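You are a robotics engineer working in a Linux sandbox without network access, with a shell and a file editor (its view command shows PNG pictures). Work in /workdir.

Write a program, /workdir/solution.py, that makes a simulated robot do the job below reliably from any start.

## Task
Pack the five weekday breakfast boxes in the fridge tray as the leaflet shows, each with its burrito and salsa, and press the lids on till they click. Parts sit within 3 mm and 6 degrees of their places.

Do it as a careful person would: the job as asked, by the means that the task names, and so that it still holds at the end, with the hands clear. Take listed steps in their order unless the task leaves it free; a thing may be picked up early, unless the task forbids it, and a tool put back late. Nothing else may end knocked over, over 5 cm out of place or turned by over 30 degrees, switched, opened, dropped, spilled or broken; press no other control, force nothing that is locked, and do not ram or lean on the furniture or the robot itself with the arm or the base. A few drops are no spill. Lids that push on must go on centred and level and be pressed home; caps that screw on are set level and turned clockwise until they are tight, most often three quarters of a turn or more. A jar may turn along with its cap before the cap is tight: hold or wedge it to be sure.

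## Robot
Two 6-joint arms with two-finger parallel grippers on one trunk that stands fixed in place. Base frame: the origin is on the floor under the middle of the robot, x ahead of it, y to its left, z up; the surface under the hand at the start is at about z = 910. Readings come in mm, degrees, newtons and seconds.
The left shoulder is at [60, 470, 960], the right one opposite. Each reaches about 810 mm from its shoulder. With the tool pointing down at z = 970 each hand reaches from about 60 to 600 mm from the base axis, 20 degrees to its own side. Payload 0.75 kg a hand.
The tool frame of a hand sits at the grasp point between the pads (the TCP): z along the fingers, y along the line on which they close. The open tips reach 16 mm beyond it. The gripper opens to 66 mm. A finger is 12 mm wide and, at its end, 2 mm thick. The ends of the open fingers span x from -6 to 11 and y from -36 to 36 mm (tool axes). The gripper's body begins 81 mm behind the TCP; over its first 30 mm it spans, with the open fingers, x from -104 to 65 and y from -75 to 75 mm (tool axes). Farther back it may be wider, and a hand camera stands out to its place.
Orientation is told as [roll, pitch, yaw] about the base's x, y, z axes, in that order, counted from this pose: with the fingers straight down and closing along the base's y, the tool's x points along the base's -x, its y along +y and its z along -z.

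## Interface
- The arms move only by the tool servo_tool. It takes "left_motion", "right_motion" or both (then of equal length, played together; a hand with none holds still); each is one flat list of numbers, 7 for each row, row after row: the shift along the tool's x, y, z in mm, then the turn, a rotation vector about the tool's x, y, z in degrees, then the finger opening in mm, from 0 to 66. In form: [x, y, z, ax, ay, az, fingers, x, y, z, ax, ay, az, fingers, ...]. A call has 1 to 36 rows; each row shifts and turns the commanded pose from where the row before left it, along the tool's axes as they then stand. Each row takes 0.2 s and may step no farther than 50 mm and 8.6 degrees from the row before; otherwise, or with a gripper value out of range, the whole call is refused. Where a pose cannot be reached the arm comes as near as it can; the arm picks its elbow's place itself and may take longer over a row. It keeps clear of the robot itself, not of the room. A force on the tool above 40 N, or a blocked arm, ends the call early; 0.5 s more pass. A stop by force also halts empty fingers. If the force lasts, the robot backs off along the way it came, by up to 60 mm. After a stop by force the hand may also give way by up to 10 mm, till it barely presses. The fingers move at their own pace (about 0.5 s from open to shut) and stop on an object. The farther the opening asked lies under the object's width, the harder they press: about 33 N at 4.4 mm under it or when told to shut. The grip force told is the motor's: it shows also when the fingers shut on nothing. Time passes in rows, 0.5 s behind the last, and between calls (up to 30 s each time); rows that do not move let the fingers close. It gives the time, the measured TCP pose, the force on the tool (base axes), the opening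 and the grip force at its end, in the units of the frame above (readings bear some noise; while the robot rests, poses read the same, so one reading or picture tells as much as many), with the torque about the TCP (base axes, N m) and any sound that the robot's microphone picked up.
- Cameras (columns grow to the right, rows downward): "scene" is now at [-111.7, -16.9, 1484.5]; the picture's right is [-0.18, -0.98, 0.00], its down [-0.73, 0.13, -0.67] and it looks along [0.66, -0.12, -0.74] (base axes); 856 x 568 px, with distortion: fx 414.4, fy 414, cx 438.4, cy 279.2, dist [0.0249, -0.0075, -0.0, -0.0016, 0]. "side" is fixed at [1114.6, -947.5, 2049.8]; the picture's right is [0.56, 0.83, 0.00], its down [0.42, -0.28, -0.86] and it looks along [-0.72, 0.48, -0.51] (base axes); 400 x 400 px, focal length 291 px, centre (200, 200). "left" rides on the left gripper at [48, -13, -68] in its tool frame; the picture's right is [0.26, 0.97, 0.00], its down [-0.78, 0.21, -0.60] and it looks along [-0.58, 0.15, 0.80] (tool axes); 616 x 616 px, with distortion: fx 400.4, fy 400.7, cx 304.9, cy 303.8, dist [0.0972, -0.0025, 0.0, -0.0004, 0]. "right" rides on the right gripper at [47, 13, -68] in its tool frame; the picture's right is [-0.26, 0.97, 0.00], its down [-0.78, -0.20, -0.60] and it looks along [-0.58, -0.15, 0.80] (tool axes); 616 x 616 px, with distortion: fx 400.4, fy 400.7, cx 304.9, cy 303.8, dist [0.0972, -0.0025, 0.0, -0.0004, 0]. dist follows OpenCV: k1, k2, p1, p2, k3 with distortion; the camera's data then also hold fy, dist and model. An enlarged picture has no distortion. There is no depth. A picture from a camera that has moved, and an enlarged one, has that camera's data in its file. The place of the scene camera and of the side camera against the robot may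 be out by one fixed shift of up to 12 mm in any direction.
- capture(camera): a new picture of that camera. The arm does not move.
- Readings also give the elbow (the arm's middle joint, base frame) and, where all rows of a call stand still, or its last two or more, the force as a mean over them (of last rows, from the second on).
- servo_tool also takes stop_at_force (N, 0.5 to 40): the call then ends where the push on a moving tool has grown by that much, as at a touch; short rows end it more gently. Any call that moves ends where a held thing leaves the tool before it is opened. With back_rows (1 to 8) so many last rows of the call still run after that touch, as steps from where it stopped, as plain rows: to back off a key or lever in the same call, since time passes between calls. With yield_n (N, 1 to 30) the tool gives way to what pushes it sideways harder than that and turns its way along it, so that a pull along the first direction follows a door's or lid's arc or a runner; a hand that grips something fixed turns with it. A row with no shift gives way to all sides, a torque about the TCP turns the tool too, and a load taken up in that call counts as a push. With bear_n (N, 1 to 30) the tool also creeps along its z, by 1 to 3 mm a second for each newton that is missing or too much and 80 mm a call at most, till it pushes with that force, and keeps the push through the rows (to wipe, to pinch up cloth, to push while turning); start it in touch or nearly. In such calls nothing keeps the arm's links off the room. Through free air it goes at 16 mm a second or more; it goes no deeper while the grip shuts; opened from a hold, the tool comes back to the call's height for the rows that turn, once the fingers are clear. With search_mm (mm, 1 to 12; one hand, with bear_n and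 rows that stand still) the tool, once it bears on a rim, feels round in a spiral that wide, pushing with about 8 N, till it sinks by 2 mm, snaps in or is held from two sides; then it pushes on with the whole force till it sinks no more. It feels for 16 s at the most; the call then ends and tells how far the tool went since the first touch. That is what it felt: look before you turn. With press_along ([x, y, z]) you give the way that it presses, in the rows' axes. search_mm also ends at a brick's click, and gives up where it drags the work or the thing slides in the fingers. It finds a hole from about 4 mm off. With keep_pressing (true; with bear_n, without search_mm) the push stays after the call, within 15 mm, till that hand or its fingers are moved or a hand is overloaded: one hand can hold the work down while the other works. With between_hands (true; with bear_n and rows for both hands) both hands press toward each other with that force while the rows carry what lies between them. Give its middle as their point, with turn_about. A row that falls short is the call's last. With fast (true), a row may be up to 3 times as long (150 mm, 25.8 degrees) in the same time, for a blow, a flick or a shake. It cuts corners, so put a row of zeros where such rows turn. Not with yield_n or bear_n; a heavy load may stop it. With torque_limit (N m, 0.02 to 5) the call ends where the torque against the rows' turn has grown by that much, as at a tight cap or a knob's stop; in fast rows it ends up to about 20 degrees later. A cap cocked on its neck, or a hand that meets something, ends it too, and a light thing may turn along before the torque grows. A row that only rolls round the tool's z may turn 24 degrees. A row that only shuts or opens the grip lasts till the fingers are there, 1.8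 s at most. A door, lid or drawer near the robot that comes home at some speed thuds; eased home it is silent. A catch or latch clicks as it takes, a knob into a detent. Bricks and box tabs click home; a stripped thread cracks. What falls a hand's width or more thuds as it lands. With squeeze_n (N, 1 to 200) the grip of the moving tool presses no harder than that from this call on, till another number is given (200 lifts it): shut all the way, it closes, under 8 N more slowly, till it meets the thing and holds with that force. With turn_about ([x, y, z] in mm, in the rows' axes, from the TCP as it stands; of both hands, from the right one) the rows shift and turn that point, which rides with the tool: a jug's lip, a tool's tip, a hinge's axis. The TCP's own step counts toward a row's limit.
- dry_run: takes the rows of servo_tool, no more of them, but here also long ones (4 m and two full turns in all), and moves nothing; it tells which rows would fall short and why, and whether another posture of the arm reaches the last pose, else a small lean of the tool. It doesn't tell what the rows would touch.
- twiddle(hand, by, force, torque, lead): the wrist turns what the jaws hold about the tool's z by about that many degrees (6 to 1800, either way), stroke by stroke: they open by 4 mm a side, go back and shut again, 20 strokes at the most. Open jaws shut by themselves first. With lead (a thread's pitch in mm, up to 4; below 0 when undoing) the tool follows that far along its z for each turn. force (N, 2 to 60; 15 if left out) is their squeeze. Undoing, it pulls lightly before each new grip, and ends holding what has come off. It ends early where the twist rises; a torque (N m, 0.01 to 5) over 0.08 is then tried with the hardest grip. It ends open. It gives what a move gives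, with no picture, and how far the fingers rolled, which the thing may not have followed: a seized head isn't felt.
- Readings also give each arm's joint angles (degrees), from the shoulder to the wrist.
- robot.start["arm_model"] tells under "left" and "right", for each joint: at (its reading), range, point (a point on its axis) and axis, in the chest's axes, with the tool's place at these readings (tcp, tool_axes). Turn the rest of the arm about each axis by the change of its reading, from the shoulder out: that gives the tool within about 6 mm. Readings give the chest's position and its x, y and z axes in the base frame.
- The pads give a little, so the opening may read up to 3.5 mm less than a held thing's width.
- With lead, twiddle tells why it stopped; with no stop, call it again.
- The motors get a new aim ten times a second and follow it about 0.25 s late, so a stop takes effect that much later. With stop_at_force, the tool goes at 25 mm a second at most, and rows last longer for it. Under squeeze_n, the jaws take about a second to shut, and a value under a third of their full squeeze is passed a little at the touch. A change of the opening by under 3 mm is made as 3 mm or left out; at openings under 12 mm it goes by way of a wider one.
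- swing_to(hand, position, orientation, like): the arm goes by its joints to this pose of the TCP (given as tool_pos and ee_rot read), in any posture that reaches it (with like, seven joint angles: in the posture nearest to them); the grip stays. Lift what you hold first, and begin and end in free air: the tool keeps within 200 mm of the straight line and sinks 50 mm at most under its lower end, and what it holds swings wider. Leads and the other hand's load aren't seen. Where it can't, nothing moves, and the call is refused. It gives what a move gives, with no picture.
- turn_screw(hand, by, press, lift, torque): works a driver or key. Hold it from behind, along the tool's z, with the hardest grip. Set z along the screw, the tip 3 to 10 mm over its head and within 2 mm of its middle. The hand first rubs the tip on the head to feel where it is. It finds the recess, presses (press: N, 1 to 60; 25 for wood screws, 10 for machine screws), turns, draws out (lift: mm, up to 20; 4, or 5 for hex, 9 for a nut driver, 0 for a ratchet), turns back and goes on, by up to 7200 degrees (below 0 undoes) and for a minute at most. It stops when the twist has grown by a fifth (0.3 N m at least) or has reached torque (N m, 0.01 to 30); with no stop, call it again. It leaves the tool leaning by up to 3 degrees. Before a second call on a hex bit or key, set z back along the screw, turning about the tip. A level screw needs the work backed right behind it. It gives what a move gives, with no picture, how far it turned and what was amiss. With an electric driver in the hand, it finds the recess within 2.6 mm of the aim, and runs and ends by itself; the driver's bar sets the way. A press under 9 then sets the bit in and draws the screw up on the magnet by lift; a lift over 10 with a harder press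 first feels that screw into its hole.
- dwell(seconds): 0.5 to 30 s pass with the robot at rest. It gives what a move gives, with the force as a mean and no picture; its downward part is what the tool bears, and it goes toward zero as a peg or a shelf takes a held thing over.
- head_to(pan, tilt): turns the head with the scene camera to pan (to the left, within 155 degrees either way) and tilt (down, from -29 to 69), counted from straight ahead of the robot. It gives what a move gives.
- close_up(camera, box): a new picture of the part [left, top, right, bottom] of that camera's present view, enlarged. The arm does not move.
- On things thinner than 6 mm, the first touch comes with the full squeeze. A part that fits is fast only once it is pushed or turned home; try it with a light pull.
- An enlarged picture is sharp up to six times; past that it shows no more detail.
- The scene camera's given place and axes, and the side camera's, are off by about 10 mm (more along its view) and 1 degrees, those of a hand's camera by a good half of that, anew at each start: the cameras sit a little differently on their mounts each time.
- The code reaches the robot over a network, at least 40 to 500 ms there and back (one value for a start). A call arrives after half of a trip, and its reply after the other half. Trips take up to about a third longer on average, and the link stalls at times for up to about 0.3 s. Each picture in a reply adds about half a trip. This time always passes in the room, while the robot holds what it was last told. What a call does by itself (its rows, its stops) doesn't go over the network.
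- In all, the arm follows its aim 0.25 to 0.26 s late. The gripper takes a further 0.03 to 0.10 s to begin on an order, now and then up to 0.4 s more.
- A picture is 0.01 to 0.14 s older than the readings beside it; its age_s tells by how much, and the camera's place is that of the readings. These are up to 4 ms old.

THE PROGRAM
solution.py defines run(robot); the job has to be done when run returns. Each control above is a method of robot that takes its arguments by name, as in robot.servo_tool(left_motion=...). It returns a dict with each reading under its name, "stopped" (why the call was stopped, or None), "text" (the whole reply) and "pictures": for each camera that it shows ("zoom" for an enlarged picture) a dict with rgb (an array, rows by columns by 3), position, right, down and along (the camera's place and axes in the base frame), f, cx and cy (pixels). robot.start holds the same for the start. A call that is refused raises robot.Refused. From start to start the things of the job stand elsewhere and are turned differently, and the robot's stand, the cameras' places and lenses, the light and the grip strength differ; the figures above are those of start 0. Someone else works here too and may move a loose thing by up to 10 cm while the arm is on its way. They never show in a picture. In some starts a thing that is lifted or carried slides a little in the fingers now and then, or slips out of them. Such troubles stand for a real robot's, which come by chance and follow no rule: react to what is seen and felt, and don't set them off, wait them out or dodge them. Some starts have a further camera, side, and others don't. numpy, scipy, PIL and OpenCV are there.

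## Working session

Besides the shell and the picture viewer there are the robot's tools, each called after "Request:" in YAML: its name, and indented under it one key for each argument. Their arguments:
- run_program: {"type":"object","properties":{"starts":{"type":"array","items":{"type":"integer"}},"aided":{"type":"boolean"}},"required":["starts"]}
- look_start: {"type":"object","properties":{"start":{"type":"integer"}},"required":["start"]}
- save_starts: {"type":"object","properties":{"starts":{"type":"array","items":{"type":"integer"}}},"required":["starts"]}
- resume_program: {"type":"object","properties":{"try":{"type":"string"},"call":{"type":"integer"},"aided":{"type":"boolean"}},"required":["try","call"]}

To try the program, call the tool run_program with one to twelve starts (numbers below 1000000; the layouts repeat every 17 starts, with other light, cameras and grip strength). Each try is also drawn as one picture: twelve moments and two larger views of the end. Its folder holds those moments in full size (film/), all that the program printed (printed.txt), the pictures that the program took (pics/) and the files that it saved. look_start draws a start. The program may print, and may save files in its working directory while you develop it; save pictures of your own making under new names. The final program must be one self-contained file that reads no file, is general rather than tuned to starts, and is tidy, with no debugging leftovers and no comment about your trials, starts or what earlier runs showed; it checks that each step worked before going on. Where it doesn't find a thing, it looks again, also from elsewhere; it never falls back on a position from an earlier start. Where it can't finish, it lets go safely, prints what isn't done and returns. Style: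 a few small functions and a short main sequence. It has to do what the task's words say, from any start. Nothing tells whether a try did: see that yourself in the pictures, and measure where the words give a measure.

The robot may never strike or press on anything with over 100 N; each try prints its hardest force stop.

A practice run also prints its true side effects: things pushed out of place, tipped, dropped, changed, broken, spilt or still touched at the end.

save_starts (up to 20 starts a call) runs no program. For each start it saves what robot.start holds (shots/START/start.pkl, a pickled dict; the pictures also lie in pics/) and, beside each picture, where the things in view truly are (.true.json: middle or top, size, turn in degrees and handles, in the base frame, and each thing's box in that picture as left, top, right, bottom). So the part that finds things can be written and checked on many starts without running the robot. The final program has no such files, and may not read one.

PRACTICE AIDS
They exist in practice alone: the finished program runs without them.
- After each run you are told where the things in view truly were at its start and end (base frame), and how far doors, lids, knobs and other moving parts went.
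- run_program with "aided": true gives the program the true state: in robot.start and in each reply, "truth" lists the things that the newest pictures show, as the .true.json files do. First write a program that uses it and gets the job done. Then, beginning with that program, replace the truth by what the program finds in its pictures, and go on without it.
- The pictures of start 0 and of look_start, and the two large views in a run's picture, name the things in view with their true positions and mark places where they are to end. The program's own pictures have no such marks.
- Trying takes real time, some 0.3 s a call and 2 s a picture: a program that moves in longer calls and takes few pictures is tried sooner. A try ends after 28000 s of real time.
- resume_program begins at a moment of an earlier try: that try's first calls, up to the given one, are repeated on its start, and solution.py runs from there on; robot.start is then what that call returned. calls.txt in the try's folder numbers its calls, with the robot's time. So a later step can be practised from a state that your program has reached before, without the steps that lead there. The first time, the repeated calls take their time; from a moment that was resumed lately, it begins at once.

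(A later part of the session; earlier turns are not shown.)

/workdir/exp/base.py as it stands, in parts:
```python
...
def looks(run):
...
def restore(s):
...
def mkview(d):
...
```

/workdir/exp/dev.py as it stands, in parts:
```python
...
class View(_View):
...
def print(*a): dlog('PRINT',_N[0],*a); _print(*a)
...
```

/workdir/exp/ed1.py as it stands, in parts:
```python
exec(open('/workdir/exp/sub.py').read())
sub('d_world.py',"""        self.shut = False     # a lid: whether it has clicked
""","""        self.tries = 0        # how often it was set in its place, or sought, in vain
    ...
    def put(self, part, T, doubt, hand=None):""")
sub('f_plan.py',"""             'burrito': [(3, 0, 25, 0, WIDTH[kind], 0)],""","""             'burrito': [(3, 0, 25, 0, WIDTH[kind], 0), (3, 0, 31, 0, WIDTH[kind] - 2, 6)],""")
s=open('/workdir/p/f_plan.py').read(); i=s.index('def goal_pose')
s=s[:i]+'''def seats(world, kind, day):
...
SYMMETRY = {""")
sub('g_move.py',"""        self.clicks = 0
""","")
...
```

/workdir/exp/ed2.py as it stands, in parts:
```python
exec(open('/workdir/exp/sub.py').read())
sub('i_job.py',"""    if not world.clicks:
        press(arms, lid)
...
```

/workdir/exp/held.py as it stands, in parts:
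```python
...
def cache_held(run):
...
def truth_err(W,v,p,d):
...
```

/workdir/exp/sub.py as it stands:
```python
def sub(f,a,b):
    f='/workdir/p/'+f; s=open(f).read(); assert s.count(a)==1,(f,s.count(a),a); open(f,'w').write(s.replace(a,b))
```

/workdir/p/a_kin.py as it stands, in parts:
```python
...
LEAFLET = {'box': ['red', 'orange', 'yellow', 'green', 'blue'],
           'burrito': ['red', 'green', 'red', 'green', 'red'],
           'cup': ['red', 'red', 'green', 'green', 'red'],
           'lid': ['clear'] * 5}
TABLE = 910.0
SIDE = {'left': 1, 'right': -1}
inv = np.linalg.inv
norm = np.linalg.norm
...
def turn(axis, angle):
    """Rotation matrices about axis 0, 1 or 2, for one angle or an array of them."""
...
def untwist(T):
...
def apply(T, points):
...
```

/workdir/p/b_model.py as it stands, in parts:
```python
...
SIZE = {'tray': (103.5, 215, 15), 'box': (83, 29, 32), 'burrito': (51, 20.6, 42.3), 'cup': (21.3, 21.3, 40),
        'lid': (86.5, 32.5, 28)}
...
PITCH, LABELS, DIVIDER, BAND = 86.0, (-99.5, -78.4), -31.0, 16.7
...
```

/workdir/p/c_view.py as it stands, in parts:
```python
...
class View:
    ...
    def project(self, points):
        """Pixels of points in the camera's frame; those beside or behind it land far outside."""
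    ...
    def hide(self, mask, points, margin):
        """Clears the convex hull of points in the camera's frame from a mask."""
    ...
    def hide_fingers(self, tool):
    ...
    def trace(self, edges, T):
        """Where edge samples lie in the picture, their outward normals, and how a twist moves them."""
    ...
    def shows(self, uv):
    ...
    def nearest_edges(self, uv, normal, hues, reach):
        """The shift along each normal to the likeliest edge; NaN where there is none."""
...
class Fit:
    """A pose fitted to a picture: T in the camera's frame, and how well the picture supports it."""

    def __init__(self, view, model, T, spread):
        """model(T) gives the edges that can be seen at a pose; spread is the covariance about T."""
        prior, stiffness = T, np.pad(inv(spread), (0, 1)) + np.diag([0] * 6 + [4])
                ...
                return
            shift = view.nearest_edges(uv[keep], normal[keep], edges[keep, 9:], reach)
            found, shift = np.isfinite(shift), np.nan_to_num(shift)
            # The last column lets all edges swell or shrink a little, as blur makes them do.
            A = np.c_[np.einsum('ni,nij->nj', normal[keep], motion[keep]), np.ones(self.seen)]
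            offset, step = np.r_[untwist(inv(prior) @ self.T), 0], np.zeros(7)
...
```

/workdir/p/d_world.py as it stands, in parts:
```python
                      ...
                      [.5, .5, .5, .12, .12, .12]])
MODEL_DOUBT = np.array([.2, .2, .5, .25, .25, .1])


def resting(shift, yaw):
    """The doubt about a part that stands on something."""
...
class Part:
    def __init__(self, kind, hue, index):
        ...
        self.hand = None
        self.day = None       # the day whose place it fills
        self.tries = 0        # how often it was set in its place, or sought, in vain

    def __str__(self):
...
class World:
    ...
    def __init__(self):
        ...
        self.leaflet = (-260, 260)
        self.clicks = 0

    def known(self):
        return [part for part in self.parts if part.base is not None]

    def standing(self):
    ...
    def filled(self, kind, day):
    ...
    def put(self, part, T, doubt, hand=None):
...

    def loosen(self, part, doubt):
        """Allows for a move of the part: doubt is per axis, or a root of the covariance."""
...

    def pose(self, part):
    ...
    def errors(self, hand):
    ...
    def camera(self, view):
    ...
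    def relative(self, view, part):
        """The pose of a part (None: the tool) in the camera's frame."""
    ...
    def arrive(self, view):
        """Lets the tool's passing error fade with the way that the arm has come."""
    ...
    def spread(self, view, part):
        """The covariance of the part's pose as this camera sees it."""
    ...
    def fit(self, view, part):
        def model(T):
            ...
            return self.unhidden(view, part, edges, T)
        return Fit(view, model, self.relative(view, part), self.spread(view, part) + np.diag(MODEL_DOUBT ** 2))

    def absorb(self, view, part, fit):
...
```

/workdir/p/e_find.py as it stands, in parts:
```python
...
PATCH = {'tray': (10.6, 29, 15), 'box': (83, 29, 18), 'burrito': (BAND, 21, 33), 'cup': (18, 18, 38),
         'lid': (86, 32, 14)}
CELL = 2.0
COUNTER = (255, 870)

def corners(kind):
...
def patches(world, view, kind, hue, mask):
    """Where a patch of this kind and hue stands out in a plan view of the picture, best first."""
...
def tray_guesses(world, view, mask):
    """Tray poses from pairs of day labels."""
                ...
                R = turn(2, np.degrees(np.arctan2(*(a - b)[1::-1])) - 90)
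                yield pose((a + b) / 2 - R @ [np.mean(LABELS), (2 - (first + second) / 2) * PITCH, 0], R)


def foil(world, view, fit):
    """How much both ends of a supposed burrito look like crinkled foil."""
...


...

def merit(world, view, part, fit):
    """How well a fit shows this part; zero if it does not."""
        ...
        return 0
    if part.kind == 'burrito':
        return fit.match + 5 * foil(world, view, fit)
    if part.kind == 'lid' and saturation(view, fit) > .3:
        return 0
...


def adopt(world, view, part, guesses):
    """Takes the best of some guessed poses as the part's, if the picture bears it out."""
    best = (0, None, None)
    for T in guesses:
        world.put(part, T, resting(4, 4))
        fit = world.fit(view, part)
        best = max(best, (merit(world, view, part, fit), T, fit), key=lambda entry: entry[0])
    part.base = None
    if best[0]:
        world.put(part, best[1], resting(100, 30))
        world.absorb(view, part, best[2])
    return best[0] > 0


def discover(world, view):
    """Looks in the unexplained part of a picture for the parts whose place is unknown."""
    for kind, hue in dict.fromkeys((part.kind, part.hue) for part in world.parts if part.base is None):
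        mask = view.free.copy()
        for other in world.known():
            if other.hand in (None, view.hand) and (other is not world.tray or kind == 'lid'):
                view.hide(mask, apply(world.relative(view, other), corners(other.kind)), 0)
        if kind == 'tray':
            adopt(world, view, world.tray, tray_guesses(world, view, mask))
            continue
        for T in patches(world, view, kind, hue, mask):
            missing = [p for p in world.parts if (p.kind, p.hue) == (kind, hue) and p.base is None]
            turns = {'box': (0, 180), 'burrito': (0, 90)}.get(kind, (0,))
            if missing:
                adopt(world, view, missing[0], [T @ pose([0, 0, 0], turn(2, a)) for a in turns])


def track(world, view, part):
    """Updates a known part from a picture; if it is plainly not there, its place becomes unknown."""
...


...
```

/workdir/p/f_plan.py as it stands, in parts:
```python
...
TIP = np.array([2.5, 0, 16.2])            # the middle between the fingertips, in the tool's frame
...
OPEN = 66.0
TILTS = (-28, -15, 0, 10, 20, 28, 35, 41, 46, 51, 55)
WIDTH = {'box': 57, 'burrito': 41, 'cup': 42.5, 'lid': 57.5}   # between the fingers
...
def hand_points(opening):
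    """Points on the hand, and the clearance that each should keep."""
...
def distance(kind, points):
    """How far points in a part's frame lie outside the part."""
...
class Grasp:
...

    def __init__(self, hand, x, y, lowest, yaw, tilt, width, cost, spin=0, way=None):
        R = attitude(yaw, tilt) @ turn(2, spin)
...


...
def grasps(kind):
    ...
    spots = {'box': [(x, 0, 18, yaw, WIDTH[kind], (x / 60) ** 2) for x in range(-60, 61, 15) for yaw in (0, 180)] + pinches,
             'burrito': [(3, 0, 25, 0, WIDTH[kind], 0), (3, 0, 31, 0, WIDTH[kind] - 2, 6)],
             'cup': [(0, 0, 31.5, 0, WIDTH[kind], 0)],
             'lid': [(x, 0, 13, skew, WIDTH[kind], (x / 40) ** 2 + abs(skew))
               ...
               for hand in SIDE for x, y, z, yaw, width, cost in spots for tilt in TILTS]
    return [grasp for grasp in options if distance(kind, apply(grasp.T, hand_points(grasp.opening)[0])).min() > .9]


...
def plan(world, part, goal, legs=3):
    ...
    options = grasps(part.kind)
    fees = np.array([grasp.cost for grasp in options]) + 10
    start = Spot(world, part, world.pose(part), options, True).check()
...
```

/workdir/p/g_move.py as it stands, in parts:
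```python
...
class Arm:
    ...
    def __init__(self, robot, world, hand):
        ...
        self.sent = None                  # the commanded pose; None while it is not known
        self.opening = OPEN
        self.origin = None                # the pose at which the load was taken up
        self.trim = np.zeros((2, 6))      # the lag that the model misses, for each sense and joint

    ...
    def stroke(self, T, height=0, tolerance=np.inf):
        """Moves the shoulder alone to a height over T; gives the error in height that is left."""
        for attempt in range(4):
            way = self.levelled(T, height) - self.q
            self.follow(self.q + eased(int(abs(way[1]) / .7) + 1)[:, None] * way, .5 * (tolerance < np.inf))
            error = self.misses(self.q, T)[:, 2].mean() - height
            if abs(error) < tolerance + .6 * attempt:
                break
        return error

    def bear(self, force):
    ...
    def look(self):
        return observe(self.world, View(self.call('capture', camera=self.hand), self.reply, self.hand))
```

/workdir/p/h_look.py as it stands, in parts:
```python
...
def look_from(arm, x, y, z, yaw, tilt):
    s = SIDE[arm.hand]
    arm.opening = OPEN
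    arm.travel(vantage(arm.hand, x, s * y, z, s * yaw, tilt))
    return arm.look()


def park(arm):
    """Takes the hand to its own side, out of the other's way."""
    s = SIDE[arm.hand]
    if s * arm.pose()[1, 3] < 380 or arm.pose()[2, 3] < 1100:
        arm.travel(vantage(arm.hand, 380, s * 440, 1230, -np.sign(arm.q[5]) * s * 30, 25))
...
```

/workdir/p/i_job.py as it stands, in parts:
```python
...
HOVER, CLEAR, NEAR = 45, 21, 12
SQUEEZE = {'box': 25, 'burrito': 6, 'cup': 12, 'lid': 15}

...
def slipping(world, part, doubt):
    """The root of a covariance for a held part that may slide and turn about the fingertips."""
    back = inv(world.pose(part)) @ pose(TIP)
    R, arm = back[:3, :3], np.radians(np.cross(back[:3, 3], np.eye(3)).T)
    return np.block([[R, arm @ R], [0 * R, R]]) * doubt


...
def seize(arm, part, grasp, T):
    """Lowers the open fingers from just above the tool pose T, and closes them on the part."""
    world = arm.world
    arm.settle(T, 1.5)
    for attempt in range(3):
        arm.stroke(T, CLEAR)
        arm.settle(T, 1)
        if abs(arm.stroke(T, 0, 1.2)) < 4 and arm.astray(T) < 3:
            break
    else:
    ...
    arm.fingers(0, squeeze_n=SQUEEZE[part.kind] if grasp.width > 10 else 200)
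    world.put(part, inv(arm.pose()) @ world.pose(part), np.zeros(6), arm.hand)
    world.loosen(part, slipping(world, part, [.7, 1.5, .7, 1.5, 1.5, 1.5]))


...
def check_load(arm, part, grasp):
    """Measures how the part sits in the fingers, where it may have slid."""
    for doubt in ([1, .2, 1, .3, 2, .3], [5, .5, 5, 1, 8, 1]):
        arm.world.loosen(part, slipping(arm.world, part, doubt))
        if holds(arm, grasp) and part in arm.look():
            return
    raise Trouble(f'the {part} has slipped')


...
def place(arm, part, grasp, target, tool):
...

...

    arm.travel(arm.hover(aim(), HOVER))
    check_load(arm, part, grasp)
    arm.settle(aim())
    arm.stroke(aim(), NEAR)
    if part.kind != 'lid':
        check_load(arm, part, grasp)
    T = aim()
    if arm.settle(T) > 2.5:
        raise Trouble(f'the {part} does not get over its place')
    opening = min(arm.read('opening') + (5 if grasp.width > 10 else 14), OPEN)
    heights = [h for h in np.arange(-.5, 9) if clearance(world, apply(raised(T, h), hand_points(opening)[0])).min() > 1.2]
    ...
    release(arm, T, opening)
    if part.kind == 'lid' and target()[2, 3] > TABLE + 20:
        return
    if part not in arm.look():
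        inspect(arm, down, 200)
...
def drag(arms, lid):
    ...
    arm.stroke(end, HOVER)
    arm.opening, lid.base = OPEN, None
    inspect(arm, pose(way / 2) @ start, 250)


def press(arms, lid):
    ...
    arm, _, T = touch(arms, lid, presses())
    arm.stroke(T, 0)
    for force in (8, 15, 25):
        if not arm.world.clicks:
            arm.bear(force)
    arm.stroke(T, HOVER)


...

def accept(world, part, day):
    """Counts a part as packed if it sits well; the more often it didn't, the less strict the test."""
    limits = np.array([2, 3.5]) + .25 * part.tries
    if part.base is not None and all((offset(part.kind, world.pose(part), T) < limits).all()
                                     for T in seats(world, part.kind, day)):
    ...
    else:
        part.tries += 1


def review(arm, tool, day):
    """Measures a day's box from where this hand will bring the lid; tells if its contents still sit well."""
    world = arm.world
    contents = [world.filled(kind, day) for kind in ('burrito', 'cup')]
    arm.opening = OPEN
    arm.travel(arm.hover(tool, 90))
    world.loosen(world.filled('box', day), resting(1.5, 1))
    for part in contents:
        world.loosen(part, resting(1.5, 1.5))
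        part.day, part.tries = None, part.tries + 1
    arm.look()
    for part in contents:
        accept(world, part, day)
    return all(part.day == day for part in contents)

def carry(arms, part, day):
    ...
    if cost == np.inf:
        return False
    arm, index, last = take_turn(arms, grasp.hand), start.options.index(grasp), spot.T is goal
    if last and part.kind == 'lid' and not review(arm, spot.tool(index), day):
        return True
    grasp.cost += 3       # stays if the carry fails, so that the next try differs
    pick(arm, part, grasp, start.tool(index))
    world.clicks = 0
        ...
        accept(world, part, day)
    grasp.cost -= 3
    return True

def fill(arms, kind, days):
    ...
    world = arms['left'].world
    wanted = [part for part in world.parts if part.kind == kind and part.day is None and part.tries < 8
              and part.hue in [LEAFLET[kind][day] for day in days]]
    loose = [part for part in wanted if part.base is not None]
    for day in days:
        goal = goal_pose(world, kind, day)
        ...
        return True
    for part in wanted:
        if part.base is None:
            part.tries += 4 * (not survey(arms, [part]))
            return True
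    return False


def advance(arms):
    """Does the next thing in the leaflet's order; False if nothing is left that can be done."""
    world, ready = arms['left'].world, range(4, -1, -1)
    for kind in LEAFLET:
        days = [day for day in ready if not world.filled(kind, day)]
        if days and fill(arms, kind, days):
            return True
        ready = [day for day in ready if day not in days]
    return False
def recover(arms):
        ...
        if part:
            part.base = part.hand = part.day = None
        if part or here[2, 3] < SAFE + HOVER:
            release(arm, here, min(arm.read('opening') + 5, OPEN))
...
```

```bash
cd /workdir && for s in 28 25; do grep -A12 "^PRESS" runs/030_start$s/log.txt | grep "stroke\|bear\|snap\|PRESS" | cut -c1-125; done | head -56; grep -n "snap\|click" runs/030_start28/calls.txt | head -3
```

```text
PRESS 1010 (549,-245,943,0)
   stroke 1012 12 0.5 n 1 [-1.6 -1.6  0.  -1.7 -1.6  0.2] F [2.1, 1.2, 0.1]
   stroke 1015 0 2.6 n 1 [ 0.8  0.5  0.   0.9  0.5 -0.1] F [2.0, 0.6, 1.1]
   bear 1016 8 tip [ 548.9 -244.9  974.2] by [-0.8 -0.1 -1.2] [-0.1, -0.8, -2.7]
   bear 1017 15 tip [ 548.8 -245.2  974.2] by [-0.  -0.3 -0.1] [-0.3, -0.8, 0.3]
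   bear 1018 25 tip [ 548.8 -244.9  974.2] by [-0.   0.3  0. ] [3.1, 1.1, 3.5]
   ! 1019 servo_tool None ['heard: snap']
PRESS 1042 (548,-159,943,-179)
   stroke 1044 12 1.3 n 1 [-0.9 -1.7  0.  -1.  -1.7  0. ] F [-2.8, -1.9, -1.5]
   stroke 1046 0 1.2 n 1 [-0.7 -1.1  0.  -0.8 -1.2 -0. ] F [-4.6, -4.0, -2.5]
   ! 1047 servo_tool None ['heard: snap']
   bear 1047 8 tip [ 548.  -159.5  974. ] by [ 0.6  0.5 -0.3] [2.9, 3.0, 2.6]
PRESS 1070 (549,-75,943,-180)
   stroke 1072 12 -3.1 n 1 [-0.6 -0.1 -0.  -0.5 -0.  -0. ] F [6.8, 6.5, 2.1]
   stroke 1073 0 3.8 n 1 [-1.5 -1.1  0.  -1.4 -1.   0.1] F [-4.3, -3.7, -1.6]
   bear 1074 8 tip [547.  -75.4 976.8] by [-0.6  0.3 -0.2] [1.2, 1.2, -1.0]
   bear 1075 15 tip [546.3 -75.  976.1] by [-0.7  0.3 -0.7] [-2.5, -2.3, -2.6]
   bear 1076 25 tip [546.1 -75.5 974.5] by [-0.3 -0.5 -1.5] [-0.3, 0.3, 0.1]
   ! 1077 servo_tool None ['heard: snap']
PRESS 1101 (551,10,943,180)
   stroke 1110 12 8.3 n 1 [ 4.8  0.9  0.   4.9  0.9 -0.9] F [3.2, -2.4, 0.7]
   stroke 1112 0 1.5 n 1 [ 1.3 -0.3  0.   1.1 -0.2 -0.4] F [0.2, 1.2, -0.5]
   bear 1113 8 tip [551.8   9.9 975.3] by [ 0.   0.3 -0.2] [-3.1, 2.6, -0.5]
   bear 1114 15 tip [551.8   9.8 975.3] by [ 0.  -0.1 -0.1] [-3.9, 3.5, -1.7]
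   bear 1115 25 tip [553.2   8.5 975.1] by [ 1.3 -1.4 -0.1] [3.9, -4.2, 1.6]
   ! 1116 servo_tool None ['heard: snap']
PRESS 539 (568,-140,943,0)
   stroke 542 12 1.2 n 1 [-0.1 -1.7  0.  -0.1 -1.7  0.2] F [4.8, 2.7, 0.4]
   stroke 544 0 3.0 n 1 [ 0.1 -0.1  0.   0.  -0.2 -0.1] F [3.1, 1.4, 0.3]
   bear 545 8 tip [ 567.1 -139.8  975. ] by [-0.6  0.1 -1.3] [5.3, 2.7, 1.3]
   ! 546 servo_tool None ['heard: snap']
   bear 546 15 tip [ 567.3 -140.2  976.6] by [ 0.2 -0.4  1.6] [-3.3, -1.7, -2.2]
PRESS 575 (567,-53,943,-1)
   stroke 578 12 6.2 n 1 [-0.7 -2.   0.  -0.7 -1.9 -0. ] F [-2.0, -1.3, -0.9]
   stroke 581 0 4.8 n 1 [-0.9 -0.8  0.  -0.7 -0.6 -0.1] F [6.1, 4.8, 1.6]
   bear 582 8 tip [565.6 -53.2 978.7] by [-0.3  0.5  0.1] [-0.6, -0.7, -3.4]
   bear 583 15 tip [565.5 -53.1 977.6] by [-0.1  0.1 -1.1] [-1.2, -0.1, -3.5]
   ! 584 servo_tool None ['heard: snap']
   bear 584 25 tip [565.  -52.3 976.8] by [-0.5  0.8 -0.8] [0.0, -0.7, -2.3]
PRESS 613 (568,32,943,180)
   stroke 617 12 -0.9 n 1 [-1.7  0.1  0.  -1.8  0.1 -0.1] F [5.9, -5.2, 1.2]
   stroke 619 0 7.6 n 1 [-0.9 -0.5  0.  -1.  -0.4 -0.2] F [-0.6, -0.4, -0.4]
   bear 620 8 tip [566.9  32.4 980.1] by [-0.5  0.5 -1.8] [-1.8, 0.1, -2.5]
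   bear 621 15 tip [567.1  32.9 981.6] by [0.2 0.6 1.5] [0.5, 0.4, -1.9]
   ! 622 servo_tool None ['heard: snap']
   bear 622 25 tip [566.3  32.7 976.5] by [-0.8 -0.3 -5.1] [4.6, -5.0, -1.9]
PRESS 674 (569,118,943,-1)
   stroke 678 12 -0.4 n 1 [-2.7  0.2  0.  -2.8  0.3  0. ] F [0.2, -0.5, -0.3]
   stroke 680 0 6.3 n 1 [-0.1 -0.4 -0.  -0.1 -0.3 -0.2] F [-3.7, 0.9, -1.2]
   bear 681 8 tip [569.7 117.5 981.6] by [0.5 0.1 2.1] [3.0, -2.2, 0.6]
   bear 682 15 tip [569.2 117.7 979.5] by [-0.5  0.2 -2.1] [-0.2, -0.7, -2.9]
   ! 683 servo_tool None ['heard: snap']
   bear 683 25 tip [567.4 118.4 976.4] by [-1.8  0.7 -3.1] [1.6, -0.9, -1.9]
PRESS 778 (569,206,943,-0)
   stroke 783 12 2.5 n 1 [0.4 0.1 0.  0.4 0.2 0. ] F [-1.0, -0.4, -1.0]
   stroke 784 0 3.0 n 1 [ 1.3 -0.5  0.   1.2 -0.4 -0. ] F [6.7, -3.5, 1.2]
```

```bash
cd /workdir && cp -r p /tmp/p_030 && python3 - <<'E'
exec(open('/workdir/exp/sub.py').read())
sub('c_view.py','''    def __init__(self, view, model, T, spread):
        """model(T) gives the edges that can be seen at a pose; spread is the covariance about T."""''','''    def __init__(self, view, model, T, spread, grain):
        """model(T) gives the edges seen at a pose, which are soft by grain mm; spread is the covariance about T."""''')
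sub('c_view.py','''            shift = view.nearest_edges(uv[keep], normal[keep], edges[keep, 9:], reach)
''','''            pixels = np.maximum(grain * view.lens['f'] / apply(self.T, edges[keep, :3])[:, 2:], 1)
            shift = view.nearest_edges(uv[keep], normal[keep] * pixels, edges[keep, 9:], reach)
''')
sub('c_view.py',"np.einsum('ni,nij->nj', normal[keep], motion[keep])","np.einsum('ni,nij->nj', normal[keep] / pixels, motion[keep])")
sub('d_world.py',"""        return Fit(view, model, self.relative(view, part), self.spread(view, part) + np.diag(MODEL_DOUBT ** 2))
""","""        spread = self.spread(view, part) + np.diag(MODEL_DOUBT ** 2)
        return Fit(view, model, self.relative(view, part), spread, GRAIN.get(part and part.kind, 0))
""")
sub('d_world.py',"MODEL_DOUBT = np.array([.2, .2, .5, .25, .25, .1])\n","MODEL_DOUBT = np.array([.2, .2, .5, .25, .25, .1])\nGRAIN = {'burrito': .5}\n")
E
cat > /tmp/t.py <<'E'
exec(open('/workdir/exp/held.py').read().split("if __name__")[0])
D=[]
for s in (25,28,31,18,20,27,32):
    c=[d for d in cache_held(f'030_start{s}') if [i for i,p in enumerate(d['world']['parts']) if p[1]==d['hand']][0] in range(6,11) and d['reply'][d['hand']+'_opening']>39.5]
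    D+=[(s,d) for d in c[:60:2]]
print(len(D))
for g in (0,.4,.55,.7,.9):
    GRAIN['burrito']=g; R=[]
    for s,d in D:
        W=restore(d['world']); p=[p for p in W.parts if p.hand==d['hand']][0]; v=mkview(d); W.arrive(v); v.hide_fingers(W.relative(v,None))
        f=W.fit(v,p); T0=W.pose(p)
        if f.seen<20: continue
        W.absorb(v,p,f); e=truth_err(W,v,p,d)
        R.append((s,f.match,*untwist(inv(T0)@W.pose(p)),*(e if e is not None else [np.nan]*3)))
    R=np.array(R); E=R[:,8:].copy()
    for s in set(R[:,0]): E[R[:,0]==s]-=np.nanmedian(E[R[:,0]==s],0)*[1,1,0]
    print(g,len(R),'match pct 5,10,25,50',np.percentile(R[:,1],[5,10,25,50]),'step med',np.median(R[:,2:8],0),'err mad',np.nanmedian(abs(E),0),'p90',np.nanpercentile(abs(E),90,0))
E
python3 /tmp/t.py
```

```text
163
0 163 match pct 5,10,25,50 [0.17 0.35 0.55 0.66] step med [ 0.24  0.02 -0.37  0.06 -0.25 -0.02] err mad [0.84 0.6  0.99] p90 [2.96 1.56 6.06]
0.4 163 match pct 5,10,25,50 [0.37 0.6  0.76 0.83] step med [ 0.07 -0.03  0.05 -0.01 -0.11 -0.01] err mad [0.73 0.58 0.81] p90 [2.58 1.5  4.49]
0.55 163 match pct 5,10,25,50 [0.5  0.7  0.84 0.91] step med [-0.1  -0.01  0.02 -0.01  0.23  0.05] err mad [0.73 0.55 0.76] p90 [2.41 1.58 3.72]
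0.7 163 match pct 5,10,25,50 [0.5  0.81 0.91 0.97] step med [-0.19 -0.01 -0.08 -0.    0.26  0.04] err mad [0.69 0.6  0.71] p90 [2.19 1.52 3.96]
0.9 163 match pct 5,10,25,50 [0.56 0.84 0.94 1.  ] step med [-0.18 -0.01 -0.14  0.    0.22  0.02] err mad [0.68 0.57 0.74] p90 [2.19 1.55 4.54]
```

```bash
cd /workdir && python3 - <<'E'
exec(open('/workdir/exp/sub.py').read())
sub('d_world.py',"GRAIN = {'burrito': .5}","GRAIN = {'burrito': .7}       # the edge of its tape is soft")
sub('d_world.py',"""        self.day = None       # the day whose place it fills
        self.tries = 0        # how often it was set in its place, or sought, in vain
""","""        self.last = None      # where it was when it went astray
        self.day = None       # the day whose place it fills
        self.tries = 0        # how often it was set in its place, or sought, in vain
""")
sub('d_world.py',"""        self.clicks = 0

""","""        self.clicks = 0
        self.failed = []      # the grasps that came to nothing since the last good one

""")
sub('d_world.py','''    def loosen(self, part, doubt):''','''    def lose(self, part, near):
        part.last = pose([*near[:2, 3], TABLE])
        part.base = part.hand = part.day = None

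    def loosen(self, part, doubt):''')

# ---- finding
sub('e_find.py','''    if part.kind == 'burrito':
        return fit.match + 5 * foil(world, view, fit)
''','''    if part.kind == 'burrito':
        return fit.match + 5 * foil(view, fit)
''')
sub('e_find.py',"def foil(world, view, fit):","def foil(view, fit):")
sub('e_find.py',"def merit(world, view, part, fit):","def merit(view, part, fit):")
sub('e_find.py','''    best = (0, None, None)
    for T in guesses:
        world.put(part, T, resting(4, 4))
        fit = world.fit(view, part)
        best = max(best, (merit(world, view, part, fit), T, fit), key=lambda entry: entry[0])
    part.base = None
    if best[0]:
        world.put(part, best[1], resting(100, 30))
        world.absorb(view, part, best[2])
    return best[0] > 0


def discover(world, view):
    """Looks in the unexplained part of a picture for the parts whose place is unknown."""
    for kind, hue in dict.fromkeys((part.kind, part.hue) for part in world.parts if part.base is None):
        mask = view.free.copy()
        for other in world.known():
            if other.hand in (None, view.hand) and (other is not world.tray or kind == 'lid'):
                view.hide(mask, apply(world.relative(view, other), corners(other.kind)), 0)
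        if kind == 'tray':
            adopt(world, view, world.tray, tray_guesses(world, view, mask))
            continue
        for T in patches(world, view, kind, hue, mask):
            missing = [p for p in world.parts if (p.kind, p.hue) == (kind, hue) and p.base is None]
            turns = {'box': (0, 180), 'burrito': (0, 90)}.get(kind, (0,))
            if missing:
                adopt(world, view, missing[0], [T @ pose([0, 0, 0], turn(2, a)) for a in turns])
''','''    best = (0,)
    for T, doubt in guesses:
        world.put(part, T, doubt)
        fit = world.fit(view, part)
        best = max(best, (merit(view, part, fit), T, doubt, fit), key=lambda entry: entry[0])
    part.base = None
    if best[0]:
        world.put(part, best[1], best[2] + resting(100, 30))
        world.absorb(view, part, best[3])


def part_guesses(world, view, kind, T):
    """Poses for a patch at T, with their doubts: on the counter, or, if it has fallen there, on other things."""
    eye = world.camera(view)[:3, 3]
    for height, yaw in product((0, 7, 15, 26, 37, 48), {'box': (0, 180), 'burrito': (0, 90)}.get(kind, (0,))):
        shift = (eye - T[:3, 3]) * [1, 1, 0] * height / (eye[2] - TABLE - PATCH[kind][2]) + [0, 0, height]
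        guess = pose(shift) @ T @ pose([0, 0, 0], turn(2, yaw))
        points = apply(guess, hull_points(kind) * .85)
        tops = [world.pose(other)[2, 3] + SIZE[other.kind][2] - TABLE for other in world.standing()
                if distance(other.kind, apply(inv(world.pose(other)), points) * [1, 1, 0]).min() < 0]
        if height == 0 and not tops:
            yield guess, resting(4, 4)
        elif 0 < height < max(tops, default=0) + 5:
            yield guess, np.array([4, 4, 4, *LEANING[kind], 4])


def unexplained(world, view, kind, hue):
    """A mask of the picture without the known things that look like this part."""
    mask = view.free.copy()
    for other in world.known():
        if other.hand not in (None, view.hand):
            continue
        T = world.relative(view, other)
        if other.hue == hue or other.hand or kind in ('tray', 'lid'):
            view.hide(mask, apply(T, corners(other.kind)), 0)
        elif other is world.tray:
            y = (2 - LEAFLET['box'].index(hue)) * PITCH
            view.hide(mask, apply(T, np.array(list(product(LABELS, (y - 29, y + 29), [15])))), 2)
    return mask


def discover(world, view):
    """Looks in a picture for the parts whose place is unknown."""
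    if world.tray.base is None:
        adopt(world, view, world.tray, tray_guesses(world, view, unexplained(world, view, 'tray', None)))
    for kind, hue in dict.fromkeys((part.kind, part.hue) for part in world.parts[1:] if part.base is None):
        if kind == 'lid' and world.tray.base is None:         # its empty pockets look like lids
            continue
        for T in patches(world, view, kind, hue, unexplained(world, view, kind, hue)):
            missing = [p for p in world.parts if (p.kind, p.hue) == (kind, hue) and p.base is None]
            if missing:
                adopt(world, view, missing[0], list(part_guesses(world, view, kind, T)))
''')
sub('e_find.py',"""                yield pose((a + b) / 2 - R @ [np.mean(LABELS), (2 - (first + second) / 2) * PITCH, 0], R)
""","""                middle = [np.mean(LABELS), (2 - (first + second) / 2) * PITCH, 0]
                yield pose((a + b) / 2 - R @ middle, R), resting(4, 4)
""")
sub('e_find.py',"CELL = 2.0\n","LEANING = {'box': (4, 4), 'burrito': (1, 6), 'cup': (1, 1), 'lid': (3, 3)}     # roll and pitch on other things\nCELL = 2.0\n")
s=open('p/e_find.py').read(); i=s.index('def track(')
s=s[:i]+'''def track(world, view, part, leeway=None):
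    """Updates a part from a picture, allowing for a move by leeway; gives the fit, None if too little shows."""
    uv = view.project(apply(world.relative(view, part), corners(part.kind)))
    if (uv.max(0) < 0).any() or (uv.min(0) > 616).any():
        return None
    fit = world.fit(view, part)
    if fit.seen < 20:
        return None
    if fit.match < .8 and leeway is not None:
        before = world.P.copy()
        world.loosen(part, leeway)
        moved = world.fit(view, part)
        if moved.match > max(.78, fit.match + .15) and moved.share > (.15 if part.hand else .4):
            fit = moved
        else:
            world.P = before
    if fit.match > (.75 if part.hand else .6):
        world.absorb(view, part, fit)
    return fit


def observe(world, view):
    """Updates the world from one picture, and gives the fits of the standing parts that it shows."""
    world.arrive(view)
    if np.trace(world.spread(view, None)[:3, :3]) > .3:
        fit = world.fit(view, None)
        if fit.match > .85:
            world.absorb(view, None, fit)
    view.hide_fingers(world.relative(view, None))
    fits = {}
    for part in world.standing():
        loose = part is not world.tray and part.day is None
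        if part.day is None or part.kind == 'box':
            fit = track(world, view, part, resting(6, 4) if loose else None)
            if fit and fit.match > .6:
                fits[part] = fit
            elif fit and fit.match < .4 and fit.share > .6 and loose:
                world.lose(part, world.pose(part))
    discover(world, view)
    return fits


'''
open('p/e_find.py','w').write(s)

# ---- planning
sub('f_plan.py',"""    def __init__(self, hand, x, y, lowest, yaw, tilt, width, cost, spin=0, way=None):""","""    def __init__(self, hand, x, y, lowest, yaw, tilt, width, cost, spin=0, way=None):""")
sub('f_plan.py',"""             'burrito': [(3, 0, 25, 0, WIDTH[kind], 0), (3, 0, 31, 0, WIDTH[kind] - 2, 6)],
""","""             'burrito': [(3, 0, 25, 0, WIDTH[kind], 0)],
""")
sub('f_plan.py',"""    return [grasp for grasp in options if distance(kind, apply(grasp.T, hand_points(grasp.opening)[0])).min() > .9]
""","""    options = [grasp for grasp in options if distance(kind, apply(grasp.T, hand_points(grasp.opening)[0])).min() > .9]
    if kind == 'burrito':             # in a box, the fingers wedge in beside it and push it to the middle
        for hand, y, tilt in product(SIDE, np.arange(-4.5, 5, 1.5), TILTS):
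            options.append(Grasp(hand, 3, y, 25.5, 0, tilt, WIDTH[kind], 12))
            options[-1].opening = 44
    return options
""")
sub('f_plan.py',"fees = np.array([grasp.cost for grasp in options]) + 10","fees = np.array([grasp.cost + 3 * world.failed.count(grasp) + 10 for grasp in options])")

# ---- moving
sub('g_move.py','''        for attempt in range(4):
            way = self.levelled(T, height) - self.q
            self.follow(self.q + eased(int(abs(way[1]) / .7) + 1)[:, None] * way, .5 * (tolerance < np.inf))
            error = self.misses(self.q, T)[:, 2].mean() - height
            if abs(error) < tolerance + .6 * attempt:
                break
        return error
''','''        errors = []
        for attempt in range(4):
            way = self.levelled(T, height) - self.q
            self.follow(self.q + eased(int(abs(way[1]) / .7) + 1)[:, None] * way, .5 * (tolerance < np.inf))
            errors.append(self.misses(self.q, T)[:, 2].mean() - height)
            blocked = attempt and min(errors) > 6
            if blocked or abs(errors[-1]) < tolerance + .6 * attempt:
                break
        return errors[-1]
''')
sub('g_move.py','''        return observe(self.world, View(self.call('capture', camera=self.hand), self.reply, self.hand))
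''','''        self.view = View(self.call('capture', camera=self.hand), self.reply, self.hand)
        return observe(self.world, self.view)
''')
sub('g_move.py',"""        self.opening = OPEN
        self.origin""","""        self.opening, self.view = OPEN, None
        self.origin""")

# ---- looking
s=open('p/h_look.py').read().rstrip('\n')
s+='''


def seek(arms, part):
    """Looks for a part from several sides where it was last, and then everywhere."""
    for aside, height in ((0, 290), (70, 220), (-70, 220)):
        if part.base is None and part.last is not None:
            arm = take_turn(arms, 'left' if part.last[1, 3] > 0 else 'right')
            inspect(arm, pose([0, aside, 0]) @ part.last, height)
    return survey(arms, [part])


'''
open('p/h_look.py','w').write(s)

# ---- job
sub('i_job.py',"'burrito': 6,","'burrito': 12,")
sub('i_job.py','''    """The root of a covariance for a held part that may slide and turn about the fingertips."""
    back = inv(world.pose(part)) @ pose(TIP)
    R, arm = back[:3, :3], np.radians(np.cross(back[:3, 3], np.eye(3)).T)
    return np.block([[R, arm @ R], [0 * R, R]]) * doubt
''','''    """The root of a covariance for a held part that may slide (along, across, up) and turn about the fingertips."""
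    back = inv(world.pose(part)) @ pose(TIP)
    R = np.c_[np.cross(back[:3, 1], [0, 0, 1]), back[:3, 1], [0, 0, 1]]
    lever, turning = np.radians(np.cross(back[:3, 3], np.eye(3)).T), R * (.15 if part.kind == 'cup' else 1)
    return np.block([[R, lever @ turning], [0 * R, turning]]) * doubt
''')
sub('i_job.py','''    world.put(part, inv(arm.pose()) @ world.pose(part), np.zeros(6), arm.hand)
    world.loosen(part, slipping(world, part, [.7, 1.5, .7, 1.5, 1.5, 1.5]))
''','''    held, pinched = inv(arm.pose()) @ world.pose(part), grasp.width < 10
    if not pinched:                   # the fingers have centred it
        middle = apply(inv(held), TIP[None]) * [part.kind != 'cup', 0, 1]
        held = pose(apply(held, middle)[0] * [0, -1, 0]) @ held
    world.put(part, held, np.zeros(6), arm.hand)
    world.loosen(part, slipping(world, part, [1, 1.5, 1, 4, 2, 2] if pinched else [.7, .4, .7, .6, 1.5, 1.5]))
''')
sub('i_job.py','''    for doubt in ([1, .2, 1, .3, 2, .3], [5, .5, 5, 1, 8, 1]):
        arm.world.loosen(part, slipping(arm.world, part, doubt))
        if holds(arm, grasp) and part in arm.look():
            return
    raise Trouble(f'the {part} has slipped')
''','''    world = arm.world
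    arm.look()
    world.loosen(part, slipping(world, part, [.8, .15, .8, .3, 1.5, .3]))
    fit = track(world, arm.view, part, slipping(world, part, [5, .3, 5, 1, 8, 1]))
    if not holds(arm, grasp) or (fit and fit.match < .5 and len(world.failed) < 4):
        raise Trouble(f'the {part} has slipped')
''')
sub('i_job.py','''    arm.travel(arm.hover(aim(), HOVER))
    check_load(arm, part, grasp)
    arm.settle(aim())
    arm.stroke(aim(), NEAR)
    if part.kind != 'lid':
        check_load(arm, part, grasp)
    T = aim()
    if arm.settle(T) > 2.5:
        raise Trouble(f'the {part} does not get over its place')
''','''    capping = part.kind == 'lid' and target()[2, 3] > TABLE + 20      # a clear lid can't be made out over the tray
    arm.travel(arm.hover(aim(), HOVER))
    for height, limit in ((HOVER, 3.5), (NEAR, 2.5)):
        if height == NEAR:
            arm.stroke(aim(), NEAR)
        if not capping:
            check_load(arm, part, grasp)
        elif height == HOVER:
            arm.look()
        T = aim()
        if arm.settle(T) > limit:
            raise Trouble(f'the {part} does not get over its place')
''')
sub('i_job.py','''    if part.kind == 'lid' and target()[2, 3] > TABLE + 20:
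        return
''','''    if capping:
        return
''')
sub('i_job.py','''    arm.stroke(T, 0)
    for force in (8, 15, 25):
        if not arm.world.clicks:
            arm.bear(force)
    arm.stroke(T, HOVER)
''','''    for force in (20, 28, 32):
        arm.stroke(T, 1)
        arm.bear(force)
        arm.stroke(T, NEAR)
        if arm.world.clicks:
            break
    arm.stroke(T, HOVER)
''')
sub('i_job.py',"limits = np.array([2, 3.5]) + .25 * part.tries","limits = np.array([2.4 if part.kind == 'burrito' else 2, 3.5]) + .25 * part.tries")
sub('i_job.py','''    """Measures a day's box from where this hand will bring the lid; tells if its contents still sit well."""
    world = arm.world
    contents = [world.filled(kind, day) for kind in ('burrito', 'cup')]
''','''    """Measures a day's box from where this hand will bring the lid; tells if all still sits well."""
    world = arm.world
    contents = [world.filled(kind, day) for kind in ('burrito', 'cup', 'box')]
''')
sub('i_job.py','''    world.loosen(world.filled('box', day), resting(1.5, 1))
    for part in contents:
        world.loosen(part, resting(1.5, 1.5))
        part.day, part.tries = None, part.tries + 1
    arm.look()
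    for part in contents:
        accept(world, part, day)
''','''    arm.look()
    for part in reversed(contents):
        world.loosen(part, resting(1.5, 1))
        track(world, arm.view, part, resting(6, 4))
    for part in contents:
        accept(world, part, day, .5)
''')
sub('i_job.py','''def accept(world, part, day):''','''def accept(world, part, day, grace=0):''')
sub('i_job.py',"+ .25 * part.tries\n","+ .25 * part.tries + grace\n")
sub('i_job.py','''    else:
        part.tries += 1
''','''    else:
        part.day, part.tries = None, part.tries + 1
''')
sub('i_job.py',"    grasp.cost += 3       # stays if the carry fails, so that the next try differs\n","    world.failed.append(grasp)        # stays if the carry fails, so that the next try differs\n")
sub('i_job.py',"    grasp.cost -= 3\n","    world.failed.clear()\n")
sub('i_job.py','''    wanted = [part for part in world.parts if part.kind == kind and part.day is None and part.tries < 8
              and part.hue in [LEAFLET[kind][day] for day in days]]
    loose = [part for part in wanted if part.base is not None]
''','''    loose = [part for part in world.standing() if part.kind == kind and part.day is None and part.tries < 8]
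''')
sub('i_job.py','''    for part in wanted:
        if part.base is None:
            part.tries += 4 * (not survey(arms, [part]))
            return True
    return False
''','''    return False
''')
sub('i_job.py','''    world, ready = arms['left'].world, range(4, -1, -1)
''','''    world, ready = arms['left'].world, range(4, -1, -1)
    for part in world.parts:
        if part.base is None and part.tries < 6:
            part.tries += 3 * (not seek(arms, part))
            return True
''')
sub('i_job.py','''    arm.opening, lid.base = OPEN, None
''','''    arm.opening = OPEN
    world.lose(lid, pose(way / 2) @ start)
''')
sub('i_job.py',"    inspect(arm, pose(way / 2) @ start, 250)\n","    inspect(arm, lid.last, 250)\n")
sub('i_job.py','''            part.base = part.hand = part.day = None
''','''            arm.world.lose(part, here @ arm.world.pose(part))
''')
E
grep -n "" p/i_job.py | sed -n 30,135p
```

```text
30:    return np.block([[R, lever @ turning], [0 * R, turning]]) * doubt
31:
32:
33:def approach(arm, part, tool):
34:    """Hovers over a part and measures it anew, since someone may have moved it; gives the tool's pose at it."""
35:    world, expected = arm.world, arm.world.pose(part)
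36:
37:    def seen_there(fits):
38:        if part.base is None or np.greater(offset(part.kind, world.pose(part), expected), (6, 5)).any():
39:            raise Trouble(f'the {part} has moved')
40:        return part in fits and vagueness(arm, part) < 1.2
41:
42:    arm.travel(arm.hover(tool, HOVER))
43:    world.loosen(part, resting(3, 2))
44:    if not seen_there(arm.look()):
45:        seen_there(inspect(arm, expected, 200))
46:        arm.travel(arm.hover(tool, HOVER))
47:        seen_there(arm.look())
48:    return alike(part.kind, world.pose(part), expected) @ inv(expected) @ tool
49:
50:
51:def holds(arm, grasp):
52:    return abs(arm.read('opening') - grasp.width + 1) < 6
53:
54:
55:def seize(arm, part, grasp, T):
56:    """Lowers the open fingers from just above the tool pose T, and closes them on the part."""
57:    world = arm.world
58:    arm.settle(T, 1.5)
59:    for attempt in range(3):
60:        arm.stroke(T, CLEAR)
61:        arm.settle(T, 1)
62:        if abs(arm.stroke(T, 0, 1.2)) < 4 and arm.astray(T) < 3:
63:            break
64:    else:
65:        raise Trouble(f'the fingers did not get down at the {part}')
66:    arm.fingers(0, squeeze_n=SQUEEZE[part.kind] if grasp.width > 10 else 200)
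67:    held, pinched = inv(arm.pose()) @ world.pose(part), grasp.width < 10
68:    if not pinched:                   # the fingers have centred it
69:        middle = apply(inv(held), TIP[None]) * [part.kind != 'cup', 0, 1]
70:        held = pose(apply(held, middle)[0] * [0, -1, 0]) @ held
71:    world.put(part, held, np.zeros(6), arm.hand)
72:    world.loosen(part, slipping(world, part, [1, 1.5, 1, 4, 2, 2] if pinched else [.7, .4, .7, .6, 1.5, 1.5]))
73:
74:
75:def pick(arm, part, grasp, tool):
76:    arm.opening = grasp.opening
77:    T = approach(arm, part, tool)
78:    seize(arm, part, grasp, T)
79:    arm.origin = arm.pose()
80:    if not holds(arm, grasp):
81:        raise Trouble(f'the fingers missed the {part}')
82:    arm.stroke(T, HOVER)
83:    check_load(arm, part, grasp)
84:
85:
86:def check_load(arm, part, grasp):
87:    """Measures how the part sits in the fingers, where it may have slid."""
88:    world = arm.world
89:    arm.look()
90:    world.loosen(part, slipping(world, part, [.8, .15, .8, .3, 1.5, .3]))
91:    fit = track(world, arm.view, part, slipping(world, part, [5, .3, 5, 1, 8, 1]))
92:    if not holds(arm, grasp) or (fit and fit.match < .5 and len(world.failed) < 4):
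93:        raise Trouble(f'the {part} has slipped')
94:
95:
96:def release(arm, T, opening):
97:    """Opens the fingers, only a little while they are low, and lifts them clear."""
98:    arm.fingers(opening)
99:    arm.stroke(T, HOVER)
100:    arm.opening = OPEN
101:    arm.stroke(T, 2 * HOVER)
102:
103:
104:def place(arm, part, grasp, target, tool):
105:    """Sets the held part down with the tool near the given pose; target() tells where, by the newest pictures."""
106:    world = arm.world
107:
108:    def aim():
109:        return alike(part.kind, target(), tool @ world.pose(part)) @ inv(world.pose(part))
110:
111:    capping = part.kind == 'lid' and target()[2, 3] > TABLE + 20      # a clear lid can't be made out over the tray
112:    arm.travel(arm.hover(aim(), HOVER))
113:    for height, limit in ((HOVER, 3.5), (NEAR, 2.5)):
114:        if height == NEAR:
115:            arm.stroke(aim(), NEAR)
116:        if not capping:
117:            check_load(arm, part, grasp)
118:        elif height == HOVER:
119:            arm.look()
120:        T = aim()
121:        if arm.settle(T) > limit:
122:            raise Trouble(f'the {part} does not get over its place')
123:    opening = min(arm.read('opening') + (5 if grasp.width > 10 else 14), OPEN)
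124:    heights = [h for h in np.arange(-.5, 9) if clearance(world, apply(raised(T, h), hand_points(opening)[0])).min() > 1.2]
125:    if not heights or (arm.stroke(T, heights[0], 2) > 4.5 and not world.clicks):
126:        raise Trouble(f'the {part} does not go down')
127:    down = arm.pose() @ world.pose(part)
128:    world.put(part, pose([*down[:2, 3], target()[2, 3]], turn(2, heading(down))), [1.5, 1.5, 1, .7, .7, 1.5])
129:    release(arm, T, opening)
130:    if capping:
131:        return
132:    if part not in arm.look():
133:        inspect(arm, down, 200)
134:    if part.base is None:
135:        raise Trouble(f'the {part} is not where it was put')
```

```bash
cd /workdir && grep -H "TROUBLE in.*has moved" runs/0[1-3]*/log.txt | cut -c6-90 | sort | uniq -c | head -20; for s in 18 20 22 25 27 28 31 32; do grep -m3 -n "has moved" runs/030_start$s/log.txt | grep PRINT | cut -c1-70 | sed "s/^/$s /"; done
```

```text
     12 030_start18/log.txt:TROUBLE in pick the red burrito has moved
      6 030_start22/log.txt:TROUBLE in pick the red burrito has moved
      8 030_start27/log.txt:TROUBLE in pick the green burrito has moved
      1 030_start31/log.txt:TROUBLE in pick the blue box has moved
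      1 030_start31/log.txt:TROUBLE in pick the green burrito has moved
18 451:PRINT 537 Trying again: the red burrito has moved
22 1537:PRINT 1166 Trying again: the red burrito has moved
27 511:PRINT 577 Trying again: the green burrito has moved
31 20:PRINT 31 Trying again: the blue box has moved
```

```bash
cd /workdir && cat > /tmp/t.py <<'E'
exec(open('/workdir/exp/base.py').read())
import os,re
def first(run,N):
    with open(f'/workdir/runs/{run}/looks.pkl','rb') as f:
        while True:
            try: d=pickle.load(f)
            except EOFError: return
            d.pop('pic'); yield d
for run in sorted(os.listdir('/workdir/runs')):
    if not os.path.exists(f'/workdir/runs/{run}/end.pkl') or not os.path.exists(f'/workdir/runs/{run}/looks.pkl'): continue
    e=pickle.load(open(f'/workdir/runs/{run}/end.pkl','rb')); S={}
    if not e.get('start'): continue
    seq=[(0,e['start'])]+[(d['n'],d['truth'] or []) for d in first(run,0)]
    ev=[]
    for n,T in seq:
        for t in T:
            k=t['name'].split()[-1]; c=np.array(t['centre'])
            if c[2]-910>24 or (k!='tray' and c[0]>440 and c[0]<660 and abs(c[1]-e['start'][0]['centre'][1])<220): continue
            if all(norm(c-v)>12 for v in S.setdefault(k,[])):
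                S[k].append(c)
                if len(S[k])>(1 if k=='tray' else 5) and n<32: ev.append((n,k,c.tolist()))
    print(run,ev[:3])
E
python3 /tmp/t.py
```

```text
030_start18 []
030_start20 []
030_start22 []
030_start25 []
030_start27 []
030_start28 []
030_start31 [(31, 'box', [505.0, 351.0, 926.0])]
030_start32 []
031_start3 []
```

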